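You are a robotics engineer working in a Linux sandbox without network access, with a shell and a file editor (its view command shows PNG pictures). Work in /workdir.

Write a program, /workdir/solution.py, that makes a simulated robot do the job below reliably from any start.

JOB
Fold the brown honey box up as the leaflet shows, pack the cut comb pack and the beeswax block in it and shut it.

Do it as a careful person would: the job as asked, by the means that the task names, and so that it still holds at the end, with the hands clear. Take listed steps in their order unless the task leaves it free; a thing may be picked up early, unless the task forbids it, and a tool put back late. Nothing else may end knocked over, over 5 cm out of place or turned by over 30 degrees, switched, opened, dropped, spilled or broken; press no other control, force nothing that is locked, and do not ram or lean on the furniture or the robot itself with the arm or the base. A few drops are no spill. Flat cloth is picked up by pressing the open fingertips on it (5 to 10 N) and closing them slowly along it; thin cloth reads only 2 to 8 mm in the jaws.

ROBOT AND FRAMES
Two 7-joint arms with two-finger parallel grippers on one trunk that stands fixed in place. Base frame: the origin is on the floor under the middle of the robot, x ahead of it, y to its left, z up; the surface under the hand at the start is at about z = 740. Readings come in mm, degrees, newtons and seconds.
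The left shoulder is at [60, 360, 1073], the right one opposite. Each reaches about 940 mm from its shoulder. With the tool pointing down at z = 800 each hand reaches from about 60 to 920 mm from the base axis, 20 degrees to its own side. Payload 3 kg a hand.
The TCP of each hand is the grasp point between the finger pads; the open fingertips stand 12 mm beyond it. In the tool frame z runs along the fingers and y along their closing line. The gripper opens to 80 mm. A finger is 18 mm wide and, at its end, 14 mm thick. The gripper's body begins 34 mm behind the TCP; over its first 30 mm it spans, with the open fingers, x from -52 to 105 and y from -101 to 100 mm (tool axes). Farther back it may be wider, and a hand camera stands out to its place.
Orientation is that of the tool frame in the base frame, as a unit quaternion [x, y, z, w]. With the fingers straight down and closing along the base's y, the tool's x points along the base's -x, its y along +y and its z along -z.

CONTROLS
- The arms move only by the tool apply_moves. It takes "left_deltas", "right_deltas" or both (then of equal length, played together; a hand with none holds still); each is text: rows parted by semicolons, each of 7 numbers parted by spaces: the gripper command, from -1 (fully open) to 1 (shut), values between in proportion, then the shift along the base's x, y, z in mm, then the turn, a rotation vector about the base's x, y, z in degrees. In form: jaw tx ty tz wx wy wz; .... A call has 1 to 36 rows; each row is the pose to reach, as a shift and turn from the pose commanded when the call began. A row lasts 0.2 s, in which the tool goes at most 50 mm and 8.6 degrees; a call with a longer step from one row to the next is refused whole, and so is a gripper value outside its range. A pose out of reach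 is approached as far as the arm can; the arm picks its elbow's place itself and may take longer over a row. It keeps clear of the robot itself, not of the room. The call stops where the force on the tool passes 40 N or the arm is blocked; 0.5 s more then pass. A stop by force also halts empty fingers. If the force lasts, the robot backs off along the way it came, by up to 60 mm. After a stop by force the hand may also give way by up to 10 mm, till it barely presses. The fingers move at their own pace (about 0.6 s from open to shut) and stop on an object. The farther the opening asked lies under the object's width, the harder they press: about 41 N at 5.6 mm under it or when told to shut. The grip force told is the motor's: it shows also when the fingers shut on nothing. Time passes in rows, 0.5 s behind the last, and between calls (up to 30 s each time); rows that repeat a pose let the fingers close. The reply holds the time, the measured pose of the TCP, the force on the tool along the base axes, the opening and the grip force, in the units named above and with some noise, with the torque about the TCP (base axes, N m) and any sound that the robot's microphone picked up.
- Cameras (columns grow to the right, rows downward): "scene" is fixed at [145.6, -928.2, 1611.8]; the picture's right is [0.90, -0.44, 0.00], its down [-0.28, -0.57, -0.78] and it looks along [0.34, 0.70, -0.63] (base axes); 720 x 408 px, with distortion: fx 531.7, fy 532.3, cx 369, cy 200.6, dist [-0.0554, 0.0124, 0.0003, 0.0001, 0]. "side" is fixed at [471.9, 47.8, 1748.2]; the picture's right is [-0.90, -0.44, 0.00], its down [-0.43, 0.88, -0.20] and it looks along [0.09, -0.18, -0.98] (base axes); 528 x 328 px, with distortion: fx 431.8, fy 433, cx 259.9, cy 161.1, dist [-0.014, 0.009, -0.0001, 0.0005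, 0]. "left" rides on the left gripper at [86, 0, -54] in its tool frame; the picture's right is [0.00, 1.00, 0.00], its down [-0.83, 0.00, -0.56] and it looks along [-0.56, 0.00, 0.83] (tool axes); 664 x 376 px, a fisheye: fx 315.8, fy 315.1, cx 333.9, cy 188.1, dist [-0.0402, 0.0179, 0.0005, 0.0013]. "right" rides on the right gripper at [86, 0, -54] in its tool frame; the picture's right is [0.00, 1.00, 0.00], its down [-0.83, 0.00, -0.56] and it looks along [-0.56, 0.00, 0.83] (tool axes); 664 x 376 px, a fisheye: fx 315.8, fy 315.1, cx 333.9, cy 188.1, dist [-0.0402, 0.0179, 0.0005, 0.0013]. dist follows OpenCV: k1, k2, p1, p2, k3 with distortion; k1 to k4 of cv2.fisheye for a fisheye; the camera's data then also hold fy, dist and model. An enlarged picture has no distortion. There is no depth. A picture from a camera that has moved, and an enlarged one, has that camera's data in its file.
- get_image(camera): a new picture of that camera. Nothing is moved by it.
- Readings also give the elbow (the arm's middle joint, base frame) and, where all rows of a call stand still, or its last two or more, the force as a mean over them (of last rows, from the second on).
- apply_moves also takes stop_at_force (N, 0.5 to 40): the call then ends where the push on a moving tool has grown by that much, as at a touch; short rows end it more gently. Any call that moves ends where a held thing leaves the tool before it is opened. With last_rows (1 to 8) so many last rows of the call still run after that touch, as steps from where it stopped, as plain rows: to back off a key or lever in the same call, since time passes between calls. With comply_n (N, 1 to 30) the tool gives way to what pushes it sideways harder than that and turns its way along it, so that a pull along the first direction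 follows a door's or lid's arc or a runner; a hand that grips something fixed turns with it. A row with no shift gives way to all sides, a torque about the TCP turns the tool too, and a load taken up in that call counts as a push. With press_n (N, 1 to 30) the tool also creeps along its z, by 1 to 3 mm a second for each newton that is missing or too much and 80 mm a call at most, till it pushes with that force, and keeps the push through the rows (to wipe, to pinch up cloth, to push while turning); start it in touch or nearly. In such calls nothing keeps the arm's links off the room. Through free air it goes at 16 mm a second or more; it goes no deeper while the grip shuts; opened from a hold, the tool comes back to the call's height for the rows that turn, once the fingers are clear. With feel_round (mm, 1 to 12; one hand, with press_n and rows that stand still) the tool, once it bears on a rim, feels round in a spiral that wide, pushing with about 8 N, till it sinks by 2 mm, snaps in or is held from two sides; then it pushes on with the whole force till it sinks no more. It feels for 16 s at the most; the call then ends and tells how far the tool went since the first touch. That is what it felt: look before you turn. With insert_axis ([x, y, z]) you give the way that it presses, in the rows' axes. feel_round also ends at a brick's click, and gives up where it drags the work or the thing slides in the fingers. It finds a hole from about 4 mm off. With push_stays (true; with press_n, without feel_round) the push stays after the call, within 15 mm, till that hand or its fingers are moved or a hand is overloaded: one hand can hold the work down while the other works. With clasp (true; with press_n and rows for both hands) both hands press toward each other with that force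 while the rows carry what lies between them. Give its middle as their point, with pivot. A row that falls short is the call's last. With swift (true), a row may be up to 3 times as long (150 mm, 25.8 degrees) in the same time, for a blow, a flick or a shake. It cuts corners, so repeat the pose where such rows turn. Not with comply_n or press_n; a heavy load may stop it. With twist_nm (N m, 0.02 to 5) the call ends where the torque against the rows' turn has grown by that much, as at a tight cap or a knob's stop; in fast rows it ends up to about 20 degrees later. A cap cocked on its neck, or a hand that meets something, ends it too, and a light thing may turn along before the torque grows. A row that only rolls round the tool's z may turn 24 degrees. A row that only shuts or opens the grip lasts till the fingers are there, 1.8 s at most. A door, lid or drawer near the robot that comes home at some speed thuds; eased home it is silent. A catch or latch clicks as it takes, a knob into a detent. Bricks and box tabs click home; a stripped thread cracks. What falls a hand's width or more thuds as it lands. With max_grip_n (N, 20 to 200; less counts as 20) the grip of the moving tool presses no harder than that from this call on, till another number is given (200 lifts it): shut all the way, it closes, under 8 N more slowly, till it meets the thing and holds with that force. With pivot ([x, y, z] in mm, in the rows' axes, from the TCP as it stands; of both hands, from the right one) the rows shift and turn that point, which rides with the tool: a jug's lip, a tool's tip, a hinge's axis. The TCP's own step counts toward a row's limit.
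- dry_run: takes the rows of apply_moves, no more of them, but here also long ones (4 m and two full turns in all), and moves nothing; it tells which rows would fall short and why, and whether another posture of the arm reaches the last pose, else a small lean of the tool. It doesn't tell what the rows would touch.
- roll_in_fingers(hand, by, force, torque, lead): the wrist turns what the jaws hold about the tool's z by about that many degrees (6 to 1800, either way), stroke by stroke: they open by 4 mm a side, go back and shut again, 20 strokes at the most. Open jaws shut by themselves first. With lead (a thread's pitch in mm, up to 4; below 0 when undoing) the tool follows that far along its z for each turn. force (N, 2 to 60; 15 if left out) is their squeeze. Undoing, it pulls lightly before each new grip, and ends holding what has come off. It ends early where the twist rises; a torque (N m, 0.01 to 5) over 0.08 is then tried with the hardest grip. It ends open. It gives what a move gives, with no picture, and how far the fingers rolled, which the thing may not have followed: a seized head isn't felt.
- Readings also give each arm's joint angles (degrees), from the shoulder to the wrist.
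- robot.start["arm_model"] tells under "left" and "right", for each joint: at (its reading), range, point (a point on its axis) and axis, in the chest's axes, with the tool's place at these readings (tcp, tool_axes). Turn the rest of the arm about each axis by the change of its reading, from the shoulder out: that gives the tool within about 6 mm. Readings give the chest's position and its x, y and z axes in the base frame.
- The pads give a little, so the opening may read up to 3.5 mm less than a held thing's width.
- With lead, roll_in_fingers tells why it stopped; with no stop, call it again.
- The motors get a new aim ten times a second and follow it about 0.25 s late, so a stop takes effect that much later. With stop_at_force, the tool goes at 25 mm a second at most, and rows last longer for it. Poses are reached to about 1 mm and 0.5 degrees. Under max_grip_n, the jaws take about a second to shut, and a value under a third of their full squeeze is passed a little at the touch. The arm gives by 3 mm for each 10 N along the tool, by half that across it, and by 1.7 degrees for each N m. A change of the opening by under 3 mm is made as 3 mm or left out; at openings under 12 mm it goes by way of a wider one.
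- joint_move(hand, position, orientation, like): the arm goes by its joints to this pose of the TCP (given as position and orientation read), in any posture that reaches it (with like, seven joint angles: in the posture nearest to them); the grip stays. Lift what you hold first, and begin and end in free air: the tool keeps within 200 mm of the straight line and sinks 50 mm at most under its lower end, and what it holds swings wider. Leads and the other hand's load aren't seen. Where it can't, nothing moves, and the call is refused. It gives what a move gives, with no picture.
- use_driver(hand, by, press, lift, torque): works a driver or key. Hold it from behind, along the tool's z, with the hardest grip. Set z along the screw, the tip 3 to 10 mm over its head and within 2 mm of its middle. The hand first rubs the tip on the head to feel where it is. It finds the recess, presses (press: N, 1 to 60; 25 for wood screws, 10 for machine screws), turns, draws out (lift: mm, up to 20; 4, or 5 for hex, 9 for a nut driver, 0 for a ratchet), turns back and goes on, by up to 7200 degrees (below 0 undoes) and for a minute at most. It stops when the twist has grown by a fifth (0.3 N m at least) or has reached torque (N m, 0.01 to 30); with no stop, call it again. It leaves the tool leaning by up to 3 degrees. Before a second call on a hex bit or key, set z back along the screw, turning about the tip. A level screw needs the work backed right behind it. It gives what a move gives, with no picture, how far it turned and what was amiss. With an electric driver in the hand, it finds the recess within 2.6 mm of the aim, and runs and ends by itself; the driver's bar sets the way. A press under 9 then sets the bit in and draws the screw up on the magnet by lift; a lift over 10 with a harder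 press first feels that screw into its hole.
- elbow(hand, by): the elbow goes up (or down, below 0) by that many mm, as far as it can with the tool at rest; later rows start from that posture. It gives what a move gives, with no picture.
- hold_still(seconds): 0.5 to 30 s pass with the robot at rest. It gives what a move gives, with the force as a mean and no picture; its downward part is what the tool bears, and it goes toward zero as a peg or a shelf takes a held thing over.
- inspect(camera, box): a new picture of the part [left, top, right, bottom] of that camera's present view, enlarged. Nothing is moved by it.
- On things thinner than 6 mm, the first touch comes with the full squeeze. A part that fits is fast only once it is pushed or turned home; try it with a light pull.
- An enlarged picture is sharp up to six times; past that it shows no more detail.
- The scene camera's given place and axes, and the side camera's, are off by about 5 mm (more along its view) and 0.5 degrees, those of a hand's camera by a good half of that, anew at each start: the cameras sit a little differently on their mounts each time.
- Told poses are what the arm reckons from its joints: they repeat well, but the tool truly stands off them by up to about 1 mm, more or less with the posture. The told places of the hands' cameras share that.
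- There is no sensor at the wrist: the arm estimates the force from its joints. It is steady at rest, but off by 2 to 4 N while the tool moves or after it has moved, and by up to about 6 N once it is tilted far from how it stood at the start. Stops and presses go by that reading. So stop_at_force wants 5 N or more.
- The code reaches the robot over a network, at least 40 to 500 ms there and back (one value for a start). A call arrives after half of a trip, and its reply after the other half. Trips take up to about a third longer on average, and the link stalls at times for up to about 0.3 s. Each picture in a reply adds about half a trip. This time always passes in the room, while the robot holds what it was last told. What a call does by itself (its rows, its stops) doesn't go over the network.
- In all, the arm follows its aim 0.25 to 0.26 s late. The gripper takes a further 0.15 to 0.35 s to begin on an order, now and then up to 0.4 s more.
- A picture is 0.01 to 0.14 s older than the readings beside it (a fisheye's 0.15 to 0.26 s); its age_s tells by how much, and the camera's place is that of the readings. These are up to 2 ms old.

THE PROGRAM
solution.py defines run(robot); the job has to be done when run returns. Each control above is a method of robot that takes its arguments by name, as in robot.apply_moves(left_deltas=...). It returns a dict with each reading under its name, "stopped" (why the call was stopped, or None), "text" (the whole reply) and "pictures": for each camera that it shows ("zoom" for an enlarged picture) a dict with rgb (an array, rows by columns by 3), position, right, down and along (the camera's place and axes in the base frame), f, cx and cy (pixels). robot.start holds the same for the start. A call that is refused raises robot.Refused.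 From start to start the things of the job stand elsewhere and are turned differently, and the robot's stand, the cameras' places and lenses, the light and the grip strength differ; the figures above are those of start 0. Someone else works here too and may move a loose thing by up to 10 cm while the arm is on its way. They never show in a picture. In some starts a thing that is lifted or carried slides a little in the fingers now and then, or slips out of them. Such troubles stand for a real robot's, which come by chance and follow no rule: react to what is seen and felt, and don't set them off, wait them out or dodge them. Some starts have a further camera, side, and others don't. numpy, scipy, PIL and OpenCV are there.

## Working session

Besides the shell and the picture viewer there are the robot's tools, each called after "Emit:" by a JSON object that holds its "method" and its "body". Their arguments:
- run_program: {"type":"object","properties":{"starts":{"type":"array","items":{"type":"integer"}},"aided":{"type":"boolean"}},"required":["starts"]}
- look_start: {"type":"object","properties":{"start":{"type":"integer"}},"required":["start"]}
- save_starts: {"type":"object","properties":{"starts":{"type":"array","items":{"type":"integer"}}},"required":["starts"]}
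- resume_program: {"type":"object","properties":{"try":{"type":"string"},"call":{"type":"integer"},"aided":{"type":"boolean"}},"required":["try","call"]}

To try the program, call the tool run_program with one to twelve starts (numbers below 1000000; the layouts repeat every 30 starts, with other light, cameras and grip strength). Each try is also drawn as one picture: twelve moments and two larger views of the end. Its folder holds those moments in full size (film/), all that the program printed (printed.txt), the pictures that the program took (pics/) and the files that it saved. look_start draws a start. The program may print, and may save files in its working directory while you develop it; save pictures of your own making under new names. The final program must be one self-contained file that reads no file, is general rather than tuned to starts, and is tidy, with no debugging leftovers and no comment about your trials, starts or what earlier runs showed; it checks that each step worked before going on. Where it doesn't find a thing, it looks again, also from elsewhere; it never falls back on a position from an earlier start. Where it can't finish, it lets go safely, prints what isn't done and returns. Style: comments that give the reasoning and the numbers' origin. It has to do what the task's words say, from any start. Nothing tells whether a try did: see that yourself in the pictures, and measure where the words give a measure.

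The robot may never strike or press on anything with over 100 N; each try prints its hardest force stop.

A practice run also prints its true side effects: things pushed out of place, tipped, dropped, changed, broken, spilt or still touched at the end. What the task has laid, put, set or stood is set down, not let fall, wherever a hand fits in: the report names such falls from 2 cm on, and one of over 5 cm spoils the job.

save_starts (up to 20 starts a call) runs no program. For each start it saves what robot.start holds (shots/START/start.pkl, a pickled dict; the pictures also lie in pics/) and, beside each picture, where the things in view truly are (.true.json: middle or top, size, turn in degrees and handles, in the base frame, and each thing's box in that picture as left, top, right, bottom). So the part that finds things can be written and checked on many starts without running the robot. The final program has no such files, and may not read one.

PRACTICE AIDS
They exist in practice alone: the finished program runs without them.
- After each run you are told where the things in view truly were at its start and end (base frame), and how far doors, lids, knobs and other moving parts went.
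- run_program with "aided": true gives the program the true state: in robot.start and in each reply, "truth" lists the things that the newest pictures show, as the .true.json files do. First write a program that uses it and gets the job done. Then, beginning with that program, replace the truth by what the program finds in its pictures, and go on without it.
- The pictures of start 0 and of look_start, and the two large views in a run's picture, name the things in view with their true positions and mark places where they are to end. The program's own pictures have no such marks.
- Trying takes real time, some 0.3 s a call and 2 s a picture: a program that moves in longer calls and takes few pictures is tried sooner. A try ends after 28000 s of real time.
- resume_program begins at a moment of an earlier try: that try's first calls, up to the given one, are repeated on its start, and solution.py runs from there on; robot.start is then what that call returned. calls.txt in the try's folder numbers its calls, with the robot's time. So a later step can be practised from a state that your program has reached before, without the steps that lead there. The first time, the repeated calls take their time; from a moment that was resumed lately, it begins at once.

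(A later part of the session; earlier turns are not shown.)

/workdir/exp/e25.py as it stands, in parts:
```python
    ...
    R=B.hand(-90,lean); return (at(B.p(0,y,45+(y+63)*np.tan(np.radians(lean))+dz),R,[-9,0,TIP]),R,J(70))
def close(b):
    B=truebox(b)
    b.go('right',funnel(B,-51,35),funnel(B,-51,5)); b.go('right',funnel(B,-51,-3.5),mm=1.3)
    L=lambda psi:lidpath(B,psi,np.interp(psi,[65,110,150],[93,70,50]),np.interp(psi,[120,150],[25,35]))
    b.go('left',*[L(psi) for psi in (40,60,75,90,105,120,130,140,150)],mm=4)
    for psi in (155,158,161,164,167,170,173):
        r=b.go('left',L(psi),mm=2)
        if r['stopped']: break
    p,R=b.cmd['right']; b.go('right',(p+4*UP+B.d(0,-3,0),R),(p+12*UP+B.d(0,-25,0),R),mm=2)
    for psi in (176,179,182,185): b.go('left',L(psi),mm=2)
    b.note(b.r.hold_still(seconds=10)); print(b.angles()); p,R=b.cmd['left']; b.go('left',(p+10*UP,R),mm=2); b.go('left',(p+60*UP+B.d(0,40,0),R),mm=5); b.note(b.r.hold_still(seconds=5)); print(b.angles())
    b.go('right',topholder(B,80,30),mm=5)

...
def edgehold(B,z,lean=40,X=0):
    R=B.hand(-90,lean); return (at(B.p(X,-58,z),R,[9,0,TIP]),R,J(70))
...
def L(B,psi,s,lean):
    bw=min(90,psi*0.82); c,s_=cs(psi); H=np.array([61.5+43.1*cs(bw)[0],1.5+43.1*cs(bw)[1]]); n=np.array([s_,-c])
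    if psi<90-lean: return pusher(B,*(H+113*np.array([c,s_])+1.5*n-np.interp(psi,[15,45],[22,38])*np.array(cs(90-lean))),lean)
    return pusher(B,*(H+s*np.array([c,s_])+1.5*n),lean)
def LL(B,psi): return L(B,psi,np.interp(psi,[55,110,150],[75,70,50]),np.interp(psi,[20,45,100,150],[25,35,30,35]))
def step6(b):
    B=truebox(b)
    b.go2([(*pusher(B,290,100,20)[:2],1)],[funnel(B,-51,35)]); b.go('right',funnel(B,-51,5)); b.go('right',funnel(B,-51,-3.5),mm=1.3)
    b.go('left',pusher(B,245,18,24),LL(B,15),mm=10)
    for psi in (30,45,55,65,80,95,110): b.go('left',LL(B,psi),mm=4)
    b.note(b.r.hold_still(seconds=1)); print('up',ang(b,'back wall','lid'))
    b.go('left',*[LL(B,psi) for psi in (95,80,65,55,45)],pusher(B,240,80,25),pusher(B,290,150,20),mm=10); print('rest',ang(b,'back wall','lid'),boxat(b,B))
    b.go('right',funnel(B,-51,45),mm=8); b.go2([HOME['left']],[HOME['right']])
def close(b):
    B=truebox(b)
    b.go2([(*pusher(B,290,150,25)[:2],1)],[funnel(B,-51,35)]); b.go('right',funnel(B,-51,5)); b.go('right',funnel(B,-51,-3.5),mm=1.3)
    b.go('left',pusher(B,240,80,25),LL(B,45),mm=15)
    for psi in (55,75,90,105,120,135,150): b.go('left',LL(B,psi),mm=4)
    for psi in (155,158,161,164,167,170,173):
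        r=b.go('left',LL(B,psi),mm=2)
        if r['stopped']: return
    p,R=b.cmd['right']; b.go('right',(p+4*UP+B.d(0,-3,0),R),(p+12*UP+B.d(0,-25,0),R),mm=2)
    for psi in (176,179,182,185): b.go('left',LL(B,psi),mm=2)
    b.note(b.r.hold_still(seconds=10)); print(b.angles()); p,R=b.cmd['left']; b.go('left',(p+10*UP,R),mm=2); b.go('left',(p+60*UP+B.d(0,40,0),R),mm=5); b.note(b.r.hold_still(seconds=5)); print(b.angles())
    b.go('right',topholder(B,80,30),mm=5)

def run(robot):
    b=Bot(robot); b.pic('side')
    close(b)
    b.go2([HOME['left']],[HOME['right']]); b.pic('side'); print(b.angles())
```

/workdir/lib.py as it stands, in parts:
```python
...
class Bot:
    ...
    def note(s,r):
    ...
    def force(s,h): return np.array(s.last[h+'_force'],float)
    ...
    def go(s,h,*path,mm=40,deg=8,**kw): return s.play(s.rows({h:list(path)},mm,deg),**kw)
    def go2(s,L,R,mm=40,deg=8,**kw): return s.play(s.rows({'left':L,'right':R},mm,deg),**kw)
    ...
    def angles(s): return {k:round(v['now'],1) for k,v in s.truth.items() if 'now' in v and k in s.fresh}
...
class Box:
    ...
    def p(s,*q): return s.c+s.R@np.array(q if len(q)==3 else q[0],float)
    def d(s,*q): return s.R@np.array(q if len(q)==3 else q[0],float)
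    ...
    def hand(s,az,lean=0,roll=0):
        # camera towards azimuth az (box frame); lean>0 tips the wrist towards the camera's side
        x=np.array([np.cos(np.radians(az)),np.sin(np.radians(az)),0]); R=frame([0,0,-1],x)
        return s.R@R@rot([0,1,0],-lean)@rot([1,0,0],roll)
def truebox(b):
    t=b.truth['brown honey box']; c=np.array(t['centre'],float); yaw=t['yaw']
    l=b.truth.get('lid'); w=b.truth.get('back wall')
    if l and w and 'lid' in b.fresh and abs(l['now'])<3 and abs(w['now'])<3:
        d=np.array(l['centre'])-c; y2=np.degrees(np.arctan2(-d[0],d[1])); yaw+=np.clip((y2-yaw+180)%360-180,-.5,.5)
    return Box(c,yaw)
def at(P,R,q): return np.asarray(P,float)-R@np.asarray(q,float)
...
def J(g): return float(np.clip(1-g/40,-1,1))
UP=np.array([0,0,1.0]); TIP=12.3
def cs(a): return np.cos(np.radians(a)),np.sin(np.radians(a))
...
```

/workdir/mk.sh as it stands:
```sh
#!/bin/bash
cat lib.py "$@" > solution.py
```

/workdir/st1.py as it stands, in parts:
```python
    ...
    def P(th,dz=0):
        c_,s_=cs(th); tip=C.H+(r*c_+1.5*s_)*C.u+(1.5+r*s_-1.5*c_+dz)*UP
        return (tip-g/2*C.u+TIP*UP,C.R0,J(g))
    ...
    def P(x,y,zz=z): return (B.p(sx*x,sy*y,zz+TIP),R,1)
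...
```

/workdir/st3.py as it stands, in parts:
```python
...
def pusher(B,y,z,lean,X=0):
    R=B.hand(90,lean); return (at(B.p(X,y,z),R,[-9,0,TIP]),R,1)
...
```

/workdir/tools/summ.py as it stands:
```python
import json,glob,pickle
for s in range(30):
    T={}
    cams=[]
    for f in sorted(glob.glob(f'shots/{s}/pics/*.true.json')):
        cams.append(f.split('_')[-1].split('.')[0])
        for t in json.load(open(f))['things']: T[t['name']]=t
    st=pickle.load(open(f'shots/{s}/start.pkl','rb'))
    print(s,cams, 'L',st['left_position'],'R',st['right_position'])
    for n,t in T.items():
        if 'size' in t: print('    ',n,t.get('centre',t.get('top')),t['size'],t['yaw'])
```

```bash
cd /workdir; grep -E "close|STOP|click" runs/040_start5/log.txt | cut -c1-170
```

```text
 646.3 close:468 box 464 -58 741 y3.0 t0 L(-0.6 298.5 146.2)(-0.6 298.5 146.2) g0.0 f17.0 F(1 1 1) e1 R(34.9 -58.3 83.3)(-35.4 -58.7 83.3) g70.3 f0.0 F(-3 0 1) e1 lf=73 w
 647.2 close:468 box 464 -58 741 y3.0 t0 R(35.7 -59.0 52.9)(-34.6 -59.2 52.7) g70.3 f0.1 F(-1 2 0) e1 
 649.2 close:468 box 464 -58 741 y3.0 t0 R(35.4 -58.9 47.2)(-34.4 -59.1 46.8) g69.8 f0.0 F(-3 0 6) e3 
 652.2 close:469 box 464 -58 741 y3.0 t0 L(-0.4 162.4 69.9)(-0.4 162.4 69.9) g0.0 f17.9 F(1 -0 1) e0 
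 654.3 close:470 box 464 -58 742 y3.0 t0 L(-0.3 143.9 87.2)(-0.3 143.9 87.2) g0.0 f17.3 F(0 -0 -0) e0 bw=49
 656.9 close:470 box 465 -58 742 y3.0 t0 L(-1.7 110.2 104.6)(-1.7 110.2 104.6) g0.0 f17.1 F(1 1 1) e1 l=7 bw=65 lbe=87 rbe=87
 659.3 close:470 box 465 -58 742 y3.0 t1 L(-1.0 83.1 110.7)(-1.0 83.1 110.7) g0.0 f17.6 F(1 0 1) e1 l=8 bw=78 lbe=88 rbe=88
 661.4 close:470 box 465 -58 742 y3.0 t1 L(-1.3 55.7 108.8)(-1.3 55.7 108.8) g0.0 f17.7 F(-0 0 0) e1 l=11 bw=90 lbe=90 rbe=90
 663.2 close:470 box 465 -58 743 y3.0 t2 L(-1.4 38.8 97.1)(-1.4 38.8 97.1) g0.0 f17.4 F(-0 2 2) e1 fw=90 l=27 bw=91
 664.8 close:470 box 465 -58 741 y3.0 t0 L(-1.0 31.1 87.0)(-1.0 31.1 87.0) g0.0 f16.9 F(-4 6 18) e6 lf=69 fw=89 l=39
 666.5 close:470 box 466 -58 741 y3.0 t0 L(-1.0 30.8 76.8)(-1.0 30.8 76.8) g0.0 f16.8 F(-7 14 29) e12 lf=22 l=64 bw=78 lbe=88 rbe=89
 667.7 close:472 box 467 -57 741 y3.0 t0 L(-1.7 26.5 73.6)(-1.7 26.5 73.6) g0.0 f17.2 F(-3 8 33) e12 lf=-1 l=66 llw=92 rs=90 bw=80 lbe=89 rbe=90
 668.8 close:472 box 465 -50 741 y3.0 t0 L(-1.8 15.1 60.2)(-1.8 15.1 60.2) g0.0 f17.5 F(0 -1 4) e1 lf=-18 l=80 bw=87 rbe=89
 669.8 close:472 box 465 -50 741 y3.0 t0 L(-1.7 14.0 59.2)(-1.7 14.0 59.2) g0.0 f17.4 F(-0 -0 7) e2 lf=-26 l=81 bw=88
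 671.1 close:472 box 465 -50 741 y3.0 t0 L(-1.7 13.4 56.4)(-1.7 13.4 56.4) g0.0 f17.3 F(0 -0 7) e2 lf=-37 l=84
 672.5 close:472 box 465 -50 741 y3.0 t0 L(-1.7 12.5 54.5)(-1.7 12.5 54.5) g0.0 f17.5 F(0 1 7) e2 lf=-45 l=86 bw=89 lbe=90 rbe=90
 673.8 close:472 box 465 -50 741 y3.0 t0 L(-1.6 12.3 52.0)(-1.6 12.3 52.0) g0.0 f17.2 F(0 -0 8) e2 lf=-53 l=90
 674.9 close:472 box 465 -50 741 y3.0 t0 L(-1.5 12.1 50.3)(-1.5 12.1 50.3) g0.0 f17.2 F(0 1 11) e3 lf=-59 l=92
 678.5 close:474 box 465 -50 741 y3.0 t0 R(33.7 -92.3 56.0)(-36.6 -92.6 56.0) g70.3 f0.0 F(-1 3 -2) e1 lf=-37 bw=88 lbe=89 rbe=89
 679.5 close:475 box 465 -51 741 y3.0 t0 L(-1.0 13.5 50.7)(-1.0 13.5 50.7) g0.0 f17.5 F(-1 2 18) e6 
 680.6 close:475 box 465 -51 741 y3.0 t0 L(-1.5 13.2 50.2)(-1.5 13.2 50.2) g0.0 f17.0 F(-1 2 25) e8 lf=-48
 681.6 close:475 box 465 -51 741 y3.0 t0 L(-1.2 13.1 49.3)(-1.2 13.1 49.3) g0.0 f17.2 F(-2 3 30) e10 lf=-57 l=93
 682.7 close:475 box 465 -51 741 y3.0 t0 L(-1.1 13.2 47.3)(-1.1 13.2 47.3) g0.0 f17.3 F(-2 3 32) e11 lf=-76 l=96 ls=90
 694.9 close:476 box 465 -51 741 y3.0 t0 L(-0.8 13.0 48.1)(-0.8 13.0 48.1) g0.0 f17.2 F(2 0 6) e2 lf=-70 l=97 bw=87
 698.2 close:476 box 466 -69 741 y3.0 t0 L(-1.9 70.3 96.0)(-1.9 70.3 96.0) g0.0 f17.2 F(0 -1 1) e1 lf=-20 l=59 bw=53 lbe=87 rbe=87
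 705.8 close:477 box 466 -70 741 y3.0 t0 R(34.3 -51.4 80.1)(-36.0 -51.4 80.5) g70.3 f0.1 F(-1 1 -3) e1 lf=-19 bw=52
```

```bash
cd /workdir; python3 - <<'EOF'
s=open('exp/e25.py').read()
i=s.rindex('def close(b)'); j=s.index('def run(robot)')
s=s[:i]+'''
def edge(B,y,z,lean=30,g=40):
    R=B.hand(-90,lean); return (at(B.p(0,y,z),R,[-9,0,TIP]),R,J(g))
def close(b):
    B=truebox(b); H=lambda z:edgehold(B,z,44)[:2]+(J(40),)
    b.go2([(*pusher(B,290,150,25)[:2],1)],[H(80)]); b.go('right',H(50)); b.go('right',H(41.5),mm=1.3)
    b.go('left',pusher(B,240,80,25),LL(B,45),mm=15)
    for psi in (75,105,120,135,145): b.go('left',LL(B,psi),mm=4)
    b.go('right',H(50),edge(B,-90,64,44),edge(B,-90,64),mm=4)
    for psi in (152,160): b.go('left',LL(B,psi),mm=2)
    for y in (-70,-60,-55,-50): b.go('right',edge(B,y,63),mm=2)
    b.go2([LL(B,164)],[edge(B,-50.5,58)],mm=1.5); b.go2([LL(B,168)],[edge(B,-51,55)],mm=1.5)
    b.go('right',edge(B,-80,58),mm=3)
    for psi in (172,176,179,182,185):
        b.go('left',LL(B,psi),mm=2)
        if b.force('left')[2]>18: break
    b.note(b.r.hold_still(seconds=10)); print(b.angles()); p,R=b.cmd['left']; b.go('left',(p+10*UP,R),mm=2); b.go('left',(p+60*UP+B.d(0,40,0),R),mm=5); b.note(b.r.hold_still(seconds=15)); print(b.angles())
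    b.go('right',edge(B,-100,100),mm=15)
'''+s[j:]
open('exp/e26.py','w').write(s)
EOF
./mk.sh st1.py st2.py st3.py exp/e26.py
```

```text
(no output)
```

Emit:
{"method": "resume_program", "body": {"try": "038_start5", "call": 280, "aided": true}}

```text
start 5: the program ran to its end; ended at 721 s after 29 calls; force stops 0; side effects: none; picture: runs/041_start5/film.png
truly, at the start (base frame, mm): brown honey box middle [481.0, -61.0, 741.0], turned -90.0 degrees; cut comb pack middle [527.0, 220.0, 750.0], turned -14.0 degrees; brown honey box inside top [483.0, -61.0, 743.0], turned -90.0 degrees; beeswax block middle [529.0, -324.0, 748.0], turned 92.0 degrees; brown honey box left lid wing middle [645.0, 28.0, 741.0], turned to 0.0 degrees (shut 90.0, open 0.0); brown honey box left back ear middle [563.0, 38.0, 741.0], turned to 0.0 degrees (shut 90.0, open 0.0); brown honey box left side middle [481.0, 37.0, 741.0], turned to 0.0 degrees (shut 90.0, open 0.0); brown honey box right back ear middle [565.0, -158.0, 741.0], turned to 0.0 degrees (shut 90.0, open 0.0); brown honey box lid middle [643.0, -60.0, 741.0], turned to -0.0 degrees (shut 90.0, open 0.0); brown honey box back wall middle [565.0, -60.0, 741.0], turned to -0.0 degrees (shut 90.0, open 0.0); brown honey box right side middle [482.0, -159.0, 741.0], turned to 0.0 degrees (shut 90.0, open 0.0); brown honey box lid flap middle [716.0, -59.0, 741.0], turned to 0.0 degrees (shut 90.0, open 0.0); brown honey box right lid wing middle [646.0, -148.0, 741.0], turned to 0.0 degrees (shut 90.0, open 0.0); leaflet middle [885.0, -42.0, 873.0], turned -87.0 degrees; brown honey box left front ear middle [395.0, 36.0, 741.0], turned to -0.0 degrees (shut 90.0, open 0.0); brown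 honey box right front ear middle [397.0, -160.0, 741.0], turned to -0.0 degrees (shut 90.0, open 0.0)
truly, at the end (base frame, mm): brown honey box middle [466.0, -87.0, 741.0], turned 3.0 degrees; cut comb pack middle [420.0, 449.0, 750.0], turned -90.0 degrees; brown honey box inside top [466.0, -86.0, 743.0], turned 3.0 degrees; beeswax block middle [420.0, -449.0, 748.0], turned 90.0 degrees; brown honey box wall top middle [469.0, -146.0, 785.0], turned to 80.6 degrees (shut 90.0, open 0.0); brown honey box front wall middle [469.0, -149.0, 763.0], turned to 89.4 degrees (shut 90.0, open 0.0); brown honey box inner wall middle [469.0, -142.0, 764.0], turned to 98.3 degrees (shut 90.0, open 0.0); brown honey box lid flap middle [463.0, -40.0, 896.0], turned to 34.9 degrees (shut 90.0, open 0.0); brown honey box left side middle [389.0, -91.0, 763.0], turned to 88.9 degrees (shut 90.0, open 0.0); brown honey box left lid wing middle [392.0, -33.0, 829.0], turned to 92.9 degrees (shut 90.0, open 0.0); brown honey box right side middle [543.0, -83.0, 763.0], turned to 88.9 degrees (shut 90.0, open 0.0); brown honey box lid middle [462.0, -13.0, 830.0], turned to 52.0 degrees (shut 90.0, open 0.0); brown honey box right lid wing middle [535.0, -25.0, 829.0], turned to 90.7 degrees (shut 90.0, open 0.0); brown honey box left back ear middle [410.0, -30.0, 763.0], turned to 86.0 degrees (shut 90.0, open 0.0); brown honey box right back ear middle [515.0, -25.0, 763.0], turned to 86.0 degrees (shut 90.0, open 0.0); brown honey box back wall middle [462.0, -13.0, 759.0], turned to 52.1 degrees (shut 90.0, open 0.0)
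truly, parts that move: brown honey box left lid wing turns from 90 (shut) to 0 (open) degrees: 0 at the start, 0 to 92.9 on the way, 92.9 at the end; brown honey box left back ear turns from 90 (shut) to 0 (open) degrees: 0 at the start, 0 to 90.6 on the way, 86 at the end; brown honey box left side turns from 90 (shut) to 0 (open) degrees: 0 at the start, 0 to 88.9 on the way, 88.9 at the end; brown honey box right back ear turns from 90 (shut) to 0 (open) degrees: 0 at the start, 0 to 90.5 on the way, 86 at the end; brown honey box lid turns from 90 (shut) to 0 (open) degrees: -0 at the start, -0 to 86.9 on the way, 52 at the end; brown honey box back wall turns from 90 (shut) to 0 (open) degrees: -0 at the start, -0 to 90.6 on the way, 52.1 at the end; brown honey box right side turns from 90 (shut) to 0 (open) degrees: 0 at the start, 0 to 88.9 on the way, 88.9 at the end; brown honey box lid flap turns from 90 (shut) to 0 (open) degrees: 0 at the start, 0 to 73.4 on the way, 34.9 at the end
{'lid flap': 12.3, 'wall top': 80.6, 'front wall': 89.4, 'lid': 86.9, 'inner wall': 98.3, 'left lid wing': 92.9, 'right lid wing': 90.7, 'left side': 88.9, 'right side': 88.9, 'back wall': 90.6, 'left back ear': 90.4, 'right back ear': 90.4}
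{'lid flap': 34.9, 'wall top': 80.6, 'front wall': 89.4, 'lid': 52.0, 'inner wall': 98.3, 'left lid wing': 92.9, 'right lid wing': 90.7, 'left side': 88.9, 'right side': 88.9, 'back wall': 52.1, 'left back ear': 86.0, 'right back ear': 86.0}
{'lid flap': 34.9, 'wall top': 80.6, 'front wall': 89.4, 'lid': 52.0, 'inner wall': 98.3, 'left lid wing': 92.9, 'right lid wing': 90.7, 'left side': 88.9, 'right side': 88.9, 'back wall': 52.1, 'left back ear': 86.0, 'right back ear': 86.0}
```

```bash
cd /workdir; grep -E "close|STOP|click" runs/041_start5/log.txt | cut -c1-190
```

```text
 646.5 close:471 box 464 -58 741 y3.0 t0 L(-0.5 298.4 145.7)(-0.5 298.4 145.7) g0.0 f17.0 F(1 0 0) e1 R(21.1 -51.7 87.2)(-19.2 -51.9 87.1) g40.3 f0.0 F(-2 0 0) e1 lf=73 wt=81 fw=89 l=6 iw=98
 647.3 close:471 box 464 -58 741 y3.0 t0 R(20.7 -51.6 56.6)(-19.6 -51.7 56.6) g40.3 f0.0 F(-3 1 -2) e1 
 649.4 close:471 box 464 -58 741 y3.0 t0 R(20.4 -51.3 52.5)(-19.7 -51.4 52.5) g40.1 f0.1 F(-4 2 10) e5 fw=90
 652.4 close:472 box 464 -58 741 y3.0 t0 L(-0.2 162.5 69.8)(-0.2 162.5 69.8) g0.0 f17.3 F(1 0 1) e0 
 656.2 close:473 box 465 -58 742 y3.0 t0 L(-1.4 109.8 105.2)(-1.4 109.8 105.2) g0.0 f17.5 F(1 0 -0) e1 l=7 bw=65 lbe=87 rbe=87
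 659.7 close:473 box 465 -58 742 y3.0 t1 L(-0.8 55.2 108.6)(-0.8 55.2 108.6) g0.0 f17.3 F(1 0 1) e0 l=11 bw=90 lbe=90 rbe=90
 661.5 close:473 box 465 -58 743 y3.0 t2 L(-1.3 38.7 97.4)(-1.3 38.7 97.4) g0.0 f17.2 F(1 1 2) e1 fw=91 l=27 bw=91
 663.1 close:473 box 465 -58 741 y3.0 t0 L(-1.6 29.1 81.7)(-1.6 29.1 81.7) g0.0 f17.1 F(1 -0 3) e1 fw=89 l=44
 664.4 close:473 box 465 -58 741 y3.0 t0 L(-1.4 27.8 71.7)(-1.4 27.8 71.7) g0.0 f17.4 F(-0 -1 4) e1 fw=90 l=53
 668.4 close:474 box 464 -59 741 y3.0 t0 R(20.8 -97.4 59.8)(-19.5 -97.4 59.9) g40.3 f0.1 F(-0 1 -1) e1 fw=89
 669.9 close:475 box 465 -60 741 y3.0 t0 L(-1.0 26.8 65.7)(-1.0 26.8 65.7) g0.0 f17.5 F(-0 -2 5) e2 l=62 bw=90
 671.3 close:475 box 465 -60 741 y3.0 t0 L(-1.0 24.6 59.3)(-1.0 24.6 59.3) g0.0 f17.7 F(2 -1 4) e1 l=74 bw=91
 674.1 close:476 box 465 -60 741 y3.0 t0 R(19.3 -76.2 58.7)(-21.0 -76.2 58.7) g40.3 f0.0 F(-1 -0 -2) e0 l=75
 675.8 close:476 box 465 -60 741 y3.0 t0 R(19.2 -65.9 59.0)(-21.1 -66.0 59.0) g40.3 f0.0 F(-1 1 -2) e1 bw=90
 677.0 close:476 box 465 -59 741 y3.0 t0 R(19.3 -63.0 59.2)(-21.0 -62.9 59.2) g40.3 f0.0 F(-1 -3 -2) e1 lf=72 l=76
 678.3 close:476 box 465 -58 741 y3.0 t0 R(19.6 -61.3 59.7)(-20.7 -61.1 59.7) g40.3 f0.1 F(-1 -6 -0) e4 lf=70 fw=90 l=78 bw=88 lbe=89 rbe=89
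 679.7 close:477 box 465 -58 741 y3.0 t0 L(-0.5 24.0 57.2)(-0.5 24.0 57.2) g0.0 f17.7 F(-0 7 8) e4 R(19.6 -61.9 55.3)(-20.5 -61.7 55.3) g40.1 f0.1 F(-2 -6 1) e4 lf=61 fw=89 l=82 bw=87
 680.9 close:477 box 465 -58 741 y3.0 t0 L(-0.5 21.7 54.4)(-0.5 21.7 54.4) g0.0 f17.2 F(1 2 10) e3 R(19.0 -60.2 50.9)(-21.3 -60.1 50.9) g40.3 f0.2 F(0 -1 -0) e1 lf=41 l=85 bw=89 lbe=90 rbe=9
 683.6 close:478 box 465 -58 741 y3.0 t0 R(19.3 -87.6 53.5)(-21.0 -87.6 53.6) g40.3 f0.0 F(-1 2 -3) e0 l=84 bw=91
 684.6 close:480 box 465 -58 741 y3.0 t0 L(-0.5 20.3 53.6)(-0.5 20.3 53.6) g0.0 f17.7 F(-1 3 16) e6 lf=36 l=85 lbe=91
 685.7 close:480 box 465 -58 741 y3.0 t0 L(-0.5 20.1 52.5)(-0.5 20.1 52.5) g0.0 f17.0 F(-3 4 23) e8 lf=18 l=86 lbe=90
 697.9 close:482 box 464 -59 741 y3.0 t0 L(-0.5 20.1 54.2)(-0.5 20.1 54.2) g0.0 f17.6 F(1 0 3) e1 lf=33 l=85 bw=90
 701.2 close:482 box 466 -87 741 y3.0 t0 L(-0.6 88.7 104.5)(-0.6 88.7 104.5) g0.0 f17.3 F(1 -1 1) e1 lf=35 l=52 bw=52 lbe=86 rbe=86
 718.2 close:483 box 466 -87 741 y3.0 t0 R(19.1 -79.6 95.4)(-21.2 -79.6 95.4) g40.3 f0.0 F(-1 2 -2) e1 
```

```bash
cd /workdir; python3 - <<'EOF'
s=open('exp/e26.py').read()
i=s.rindex('def close(b)'); j=s.index('def run(robot)')
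s=s[:i]+'''
def LL(B,psi):
    s=np.interp(psi,[55,110,150],[75,70,70]); lean=np.interp(psi,[20,45,100,150],[25,35,30,40])
    if psi<=180-lean: return L(B,psi,s,lean)
    p,R,j=L(B,psi,s,lean); return p+B.d(0,*cs(psi-90))*18*cs(psi-180+lean)[1],R,j
def tuck(B,psi,th,r=25):
    u=np.array(cs(psi+th)); P=np.array([61.3,44.6])+113*np.array(cs(psi))+r*u+1.5*np.array([u[1],-u[0]])
    return edge(B,P[0],max(P[1],54.5))
def close(b):
    B=truebox(b); H=lambda z:edgehold(B,z,44)[:2]+(J(40),)
    b.go2([(*pusher(B,290,150,25)[:2],1)],[H(80)]); b.go('right',H(50)); b.go('right',H(41.5),mm=1.3)
    b.go('left',pusher(B,240,80,25),LL(B,45),mm=15)
    for psi in (75,105,120,135,145): b.go('left',LL(B,psi),mm=4)
    b.go('right',H(50),edge(B,-85,64,44),edge(B,-85,85),mm=4)
    b.go('left',LL(B,153),mm=2); B=truebox(b)
    for th in (55,75,90,106): b.go('right',tuck(B,153,th),mm=2)
    for psi,r in ((157,25),(161,25),(164,21),(167,16)): b.go2([LL(B,psi)],[tuck(B,psi,104,r)],mm=1.5)
    b.go('right',edge(B,-80,58),mm=3)
    for psi in (172,176,179,182,185):
        b.go('left',LL(B,psi),mm=2)
        if b.force('left')[2]>18: break
    b.note(b.r.hold_still(seconds=10)); print(b.angles()); p,R=b.cmd['left']; b.go('left',(p+10*UP,R),mm=2); b.go('left',(p+60*UP+B.d(0,40,0),R),mm=5); b.note(b.r.hold_still(seconds=15)); print(b.angles())
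    b.go('right',edge(B,-100,100),mm=15)
'''+s[j:]
open('exp/e27.py','w').write(s)
EOF
./mk.sh st1.py st2.py st3.py exp/e27.py
```

```text
(no output)
```

Emit:
{"method": "resume_program", "body": {"try": "038_start5", "call": 280, "aided": true}}

```text
start 5: the program ran to its end; ended at 728 s after 33 calls; force stops 0; side effects: none; picture: runs/042_start5/film.png
truly, at the start (base frame, mm): brown honey box middle [481.0, -61.0, 741.0], turned -90.0 degrees; cut comb pack middle [527.0, 220.0, 750.0], turned -14.0 degrees; brown honey box inside top [483.0, -61.0, 743.0], turned -90.0 degrees; beeswax block middle [529.0, -324.0, 748.0], turned 92.0 degrees; brown honey box left lid wing middle [645.0, 28.0, 741.0], turned to 0.0 degrees (shut 90.0, open 0.0); brown honey box left back ear middle [563.0, 38.0, 741.0], turned to 0.0 degrees (shut 90.0, open 0.0); brown honey box left side middle [481.0, 37.0, 741.0], turned to 0.0 degrees (shut 90.0, open 0.0); brown honey box right back ear middle [565.0, -158.0, 741.0], turned to 0.0 degrees (shut 90.0, open 0.0); brown honey box lid middle [643.0, -60.0, 741.0], turned to -0.0 degrees (shut 90.0, open 0.0); brown honey box back wall middle [565.0, -60.0, 741.0], turned to -0.0 degrees (shut 90.0, open 0.0); brown honey box right side middle [482.0, -159.0, 741.0], turned to 0.0 degrees (shut 90.0, open 0.0); brown honey box lid flap middle [716.0, -59.0, 741.0], turned to 0.0 degrees (shut 90.0, open 0.0); brown honey box right lid wing middle [646.0, -148.0, 741.0], turned to 0.0 degrees (shut 90.0, open 0.0); leaflet middle [885.0, -42.0, 873.0], turned -87.0 degrees; brown honey box left front ear middle [395.0, 36.0, 741.0], turned to -0.0 degrees (shut 90.0, open 0.0); brown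 honey box right front ear middle [397.0, -160.0, 741.0], turned to -0.0 degrees (shut 90.0, open 0.0)
truly, at the end (base frame, mm): cut comb pack middle [420.0, 449.0, 750.0], turned -90.0 degrees; brown honey box inside top [466.0, -68.0, 743.0], turned 3.0 degrees; beeswax block middle [420.0, -449.0, 748.0], turned 90.0 degrees; brown honey box wall top middle [470.0, -128.0, 785.0], turned to 81.0 degrees (shut 90.0, open 0.0); brown honey box front wall middle [470.0, -131.0, 763.0], turned to 89.4 degrees (shut 90.0, open 0.0); brown honey box inner wall middle [469.0, -124.0, 764.0], turned to 98.0 degrees (shut 90.0, open 0.0); brown honey box lid flap middle [469.0, -120.0, 767.0], turned to 86.2 degrees (shut 90.0, open 0.0); brown honey box lid middle [466.0, -62.0, 784.0], turned to 93.3 degrees (shut 90.0, open 0.0); brown honey box left lid wing middle [395.0, -69.0, 768.0], turned to 92.9 degrees (shut 90.0, open 0.0); brown honey box left side middle [390.0, -73.0, 763.0], turned to 89.5 degrees (shut 90.0, open 0.0); brown honey box right lid wing middle [538.0, -61.0, 768.0], turned to 90.7 degrees (shut 90.0, open 0.0); brown honey box right side middle [543.0, -65.0, 763.0], turned to 89.5 degrees (shut 90.0, open 0.0); brown honey box back wall middle [463.0, -7.0, 763.0], turned to 87.1 degrees (shut 90.0, open 0.0)
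truly, parts that move: brown honey box left lid wing turns from 90 (shut) to 0 (open) degrees: 0 at the start, 0 to 92.9 on the way, 92.9 at the end; brown honey box left back ear turns from 90 (shut) to 0 (open) degrees: 0 at the start, 0 to 90.1 on the way, 89.3 at the end; brown honey box left side turns from 90 (shut) to 0 (open) degrees: 0 at the start, 0 to 89.5 on the way, 89.5 at the end; brown honey box right back ear turns from 90 (shut) to 0 (open) degrees: 0 at the start, 0 to 90.1 on the way, 89.3 at the end; brown honey box lid turns from 90 (shut) to 0 (open) degrees: -0 at the start, -0 to 93.3 on the way, 93.3 at the end; brown honey box back wall turns from 90 (shut) to 0 (open) degrees: -0 at the start, -0 to 90.6 on the way, 87.1 at the end; brown honey box right side turns from 90 (shut) to 0 (open) degrees: 0 at the start, 0 to 89.5 on the way, 89.5 at the end; brown honey box lid flap turns from 90 (shut) to 0 (open) degrees: 0 at the start, 0 to 108.8 on the way, 86.2 at the end
{'lid flap': 87.5, 'wall top': 81.0, 'front wall': 89.4, 'lid': 92.8, 'inner wall': 98.0, 'left lid wing': 92.9, 'right lid wing': 90.7, 'left side': 89.5, 'right side': 89.5, 'back wall': 90.6, 'left back ear': 90.0, 'right back ear': 90.0}
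{'lid flap': 86.2, 'wall top': 81.0, 'front wall': 89.4, 'lid': 93.3, 'inner wall': 98.0, 'left lid wing': 92.9, 'right lid wing': 90.7, 'left side': 89.5, 'right side': 89.5, 'back wall': 87.1, 'left back ear': 89.3, 'right back ear': 89.3}
{'lid flap': 86.2, 'wall top': 81.0, 'front wall': 89.4, 'lid': 93.3, 'inner wall': 98.0, 'left lid wing': 92.9, 'right lid wing': 90.7, 'left side': 89.5, 'right side': 89.5, 'back wall': 87.1, 'left back ear': 89.3, 'right back ear': 89.3}
```

```bash
cd /workdir; grep -E "close|STOP|click" runs/042_start5/log.txt | tail -n +8| cut -c1-200
```

```text
 663.6 close:481 box 465 -58 743 y3.0 t2 L(-1.2 20.5 89.9)(-1.2 20.5 89.9) g0.0 f17.5 F(1 2 2) e0 l=43
 664.8 close:481 box 465 -58 743 y3.0 t1 L(-1.5 13.9 81.3)(-1.5 13.9 81.3) g0.0 f17.4 F(-1 2 3) e1 fw=90 l=54
 669.6 close:482 box 466 -63 741 y3.0 t0 R(18.7 -88.1 80.9)(-21.6 -88.1 80.9) g40.3 f0.0 F(-2 0 -3) e1 fw=89 l=50
 671.0 close:483 box 466 -65 741 y3.0 t0 L(-1.5 16.1 76.6)(-1.5 16.1 76.6) g0.0 f16.9 F(1 -0 4) e1 l=57
 673.3 close:484 box 465 -65 741 y3.0 t0 R(21.3 -70.4 81.4)(-19.0 -70.4 81.4) g40.3 f0.0 F(0 1 -1) e1 l=58
 674.9 close:484 box 466 -65 741 y3.0 t0 R(20.1 -65.8 74.6)(-20.3 -65.8 74.6) g40.4 f0.2 F(-1 0 -0) e1 lf=81 bw=90
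 676.3 close:484 box 466 -65 741 y3.0 t0 R(19.7 -60.3 70.5)(-20.7 -60.3 70.5) g40.4 f0.3 F(-2 -0 0) e1 lf=92
 677.8 close:484 box 466 -65 741 y3.0 t0 R(20.2 -54.0 67.6)(-20.1 -54.0 67.6) g40.3 f0.0 F(-3 -2 0) e1 lf=104
 679.8 close:485 box 467 -68 741 y3.0 t0 L(-1.1 10.1 72.9)(-1.1 10.1 72.9) g0.0 f17.3 F(-0 1 3) e1 R(19.3 -53.3 60.4)(-21.0 -53.3 60.4) g40.3 f0.1 F(-2 2 -1) e1 lf=109 l=64 bw=91
 681.6 close:485 box 467 -67 741 y3.0 t0 L(-1.1 7.0 69.6)(-1.1 7.0 69.6) g0.0 f17.4 F(1 0 4) e1 R(19.5 -55.5 52.1)(-20.8 -55.5 52.1) g40.3 f0.0 F(-2 -1 -1) e1 lf=107 l=69 bw=90
 682.7 close:485 box 467 -67 741 y3.0 t0 L(-1.4 5.8 66.9)(-1.4 5.8 66.9) g0.0 f17.1 F(1 1 3) e1 R(19.4 -56.0 50.7)(-20.9 -56.0 50.7) g40.3 f0.1 F(-2 -0 -0) e1 lf=106 l=72
 683.7 close:485 box 467 -66 741 y3.0 t0 L(-1.1 3.8 64.1)(-1.1 3.8 64.1) g0.0 f18.0 F(0 1 3) e0 R(19.4 -57.2 50.8)(-20.9 -57.2 50.8) g40.3 f0.0 F(-2 -1 -0) e1 l=76
 686.6 close:486 box 467 -67 741 y3.0 t0 R(19.1 -85.7 53.9)(-21.2 -85.7 53.9) g40.3 f0.0 F(-1 2 -2) e1 lf=97
 687.9 close:488 box 467 -67 741 y3.0 t0 L(-1.0 2.8 59.8)(-1.0 2.8 59.8) g0.0 f17.5 F(2 -0 3) e0 lf=96 l=81
 689.0 close:488 box 466 -68 741 y3.0 t0 L(-0.2 2.3 56.1)(-0.2 2.3 56.1) g0.0 f17.2 F(1 -1 1) e1 lf=94 l=85
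 690.0 close:488 box 466 -68 741 y3.0 t0 L(-0.4 1.6 53.5)(-0.4 1.6 53.5) g0.0 f17.3 F(1 0 3) e1 lf=92 l=88
 691.1 close:488 box 466 -69 741 y3.0 t0 L(0.2 2.1 51.4)(0.2 2.1 51.4) g0.0 f17.2 F(1 0 4) e1 lf=90 l=90
 692.1 close:488 box 466 -69 741 y3.0 t0 L(0.1 1.8 48.7)(0.1 1.8 48.7) g0.0 f16.9 F(1 0 5) e2 lf=88 l=93 bw=91
 704.4 close:490 box 466 -69 741 y3.0 t0 L(-0.1 2.0 56.5)(-0.1 2.0 56.5) g0.0 f16.8 F(1 -0 0) e1 lf=86 ls=90 rs=90 bw=87 lbe=89 rbe=89
 707.6 close:490 box 466 -69 741 y3.0 t0 L(0.1 41.3 106.6)(0.1 41.3 106.6) g0.0 f17.4 F(1 -1 1) e0 
 724.7 close:491 box 466 -69 741 y3.0 t0 R(20.2 -104.2 95.9)(-20.1 -104.2 95.9) g40.3 f0.0 F(-1 1 -2) e1 
```

```bash
cd /workdir
for r in 017 023 025 031 034 035 036 038 040 041 042; do d=runs/${r}_start5; echo $r $(stat -c %y $d/* | cut -c12-19 | sort | sed -n '1p;$p') $(tail -1 $d/calls.txt) $(head -1 $d/log.txt 2>/dev/null| cut -c1-7); done; for f in exp/e19.py exp/e20.py exp/e21.py exp/e23.py exp/e25.py exp/e26.py exp/e27.py; do echo $f $(stat -c %y $f | cut -c12-19); done; python3 tools/summ.py | grep -E "leaflet|honey box \[|jar" | awk '{printf "%s ", $0; if (/leaflet/) print ""}' | tr -s ' ' | cut -c1-200 | head -40
```

```text
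017 00:00:00 22:19:01 29 66.2 s apply_moves 3.0
023 00:00:00 22:50:41 80 168.3 s get_image 36.1
025 00:00:00 23:05:42 134 311.4 s inspect 171.6
031 00:00:00 23:49:55 236 543.4 s get_image 359.3
034 00:00:00 00:24:11 317 721.5 s get_image 546.1
035 00:00:00 00:36:23 305 725.7 s get_image 479.6
036 00:00:00 00:45:13 323 734.4 s get_image 525.4
038 00:00:00 00:54:03 305 700.1 s apply_moves 601.6
040 00:00:00 01:03:00 311 708.4 s get_image 646.3
041 00:00:00 01:07:02 309 720.8 s get_image 646.5
042 00:00:00 01:10:07 313 727.5 s get_image 646.6
exp/e19.py 00:19:39
exp/e20.py 00:26:40
exp/e21.py 00:39:36
exp/e23.py 00:49:13
exp/e25.py 01:00:10
exp/e26.py 01:04:11
exp/e27.py 01:07:39
 brown honey box [515.0, -39.0, 741.0] [153.0, 123.0, 3.0] -77.0 brown honey box [507.0, 98.0, 741.0] [153.0, 123.0, 3.0] -113.0 brown honey box [577.0, -33.0, 741.0] [153.0, 123.0, 3.0] -58.0 brown h
 brown honey box [481.0, -61.0, 741.0] [153.0, 123.0, 3.0] -90.0 leaflet [885.0, -42.0, 873.0] [420.0, 193.0, 265.0] -87.0 
 brown honey box [562.0, 153.0, 741.0] [153.0, 123.0, 3.0] 74.0 brown honey box [477.0, 108.0, 741.0] [153.0, 123.0, 3.0] 118.0 honey jar [870.0, -260.0, 788.0] [70.0, 70.0, 96.0] -78.0 brown honey bo
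 brown honey box [489.0, 65.0, 741.0] [153.0, 123.0, 3.0] -116.0 leaflet [865.0, 147.0, 873.0] [420.0, 193.0, 265.0] -83.0 
 brown honey box [490.0, 56.0, 741.0] [153.0, 123.0, 3.0] -107.0 brown honey box [535.0, 7.0, 741.0] [153.0, 123.0, 3.0] 106.0 brown honey box [425.0, 59.0, 741.0] [153.0, 123.0, 3.0] -109.0 leaflet [
 brown honey box [451.0, -31.0, 741.0] [153.0, 123.0, 3.0] -81.0 leaflet [809.0, 105.0, 873.0] [420.0, 193.0, 265.0] -82.0 
 brown honey box [438.0, 25.0, 741.0] [153.0, 123.0, 3.0] -111.0 brown honey box [379.0, -36.0, 741.0] [153.0, 123.0, 3.0] -113.0 leaflet [798.0, -21.0, 873.0] [420.0, 193.0, 265.0] -86.0 
 brown honey box [472.0, 45.0, 741.0] [153.0, 123.0, 3.0] 102.0 leaflet [816.0, 102.0, 873.0] [420.0, 193.0, 265.0] -87.0 
 brown honey box [468.0, 85.0, 741.0] [153.0, 123.0, 3.0] -79.0 brown honey box [406.0, 117.0, 741.0] [153.0, 123.0, 3.0] -151.0 brown honey box [473.0, 143.0, 741.0] [153.0, 123.0, 3.0] 107.0 brown h
```

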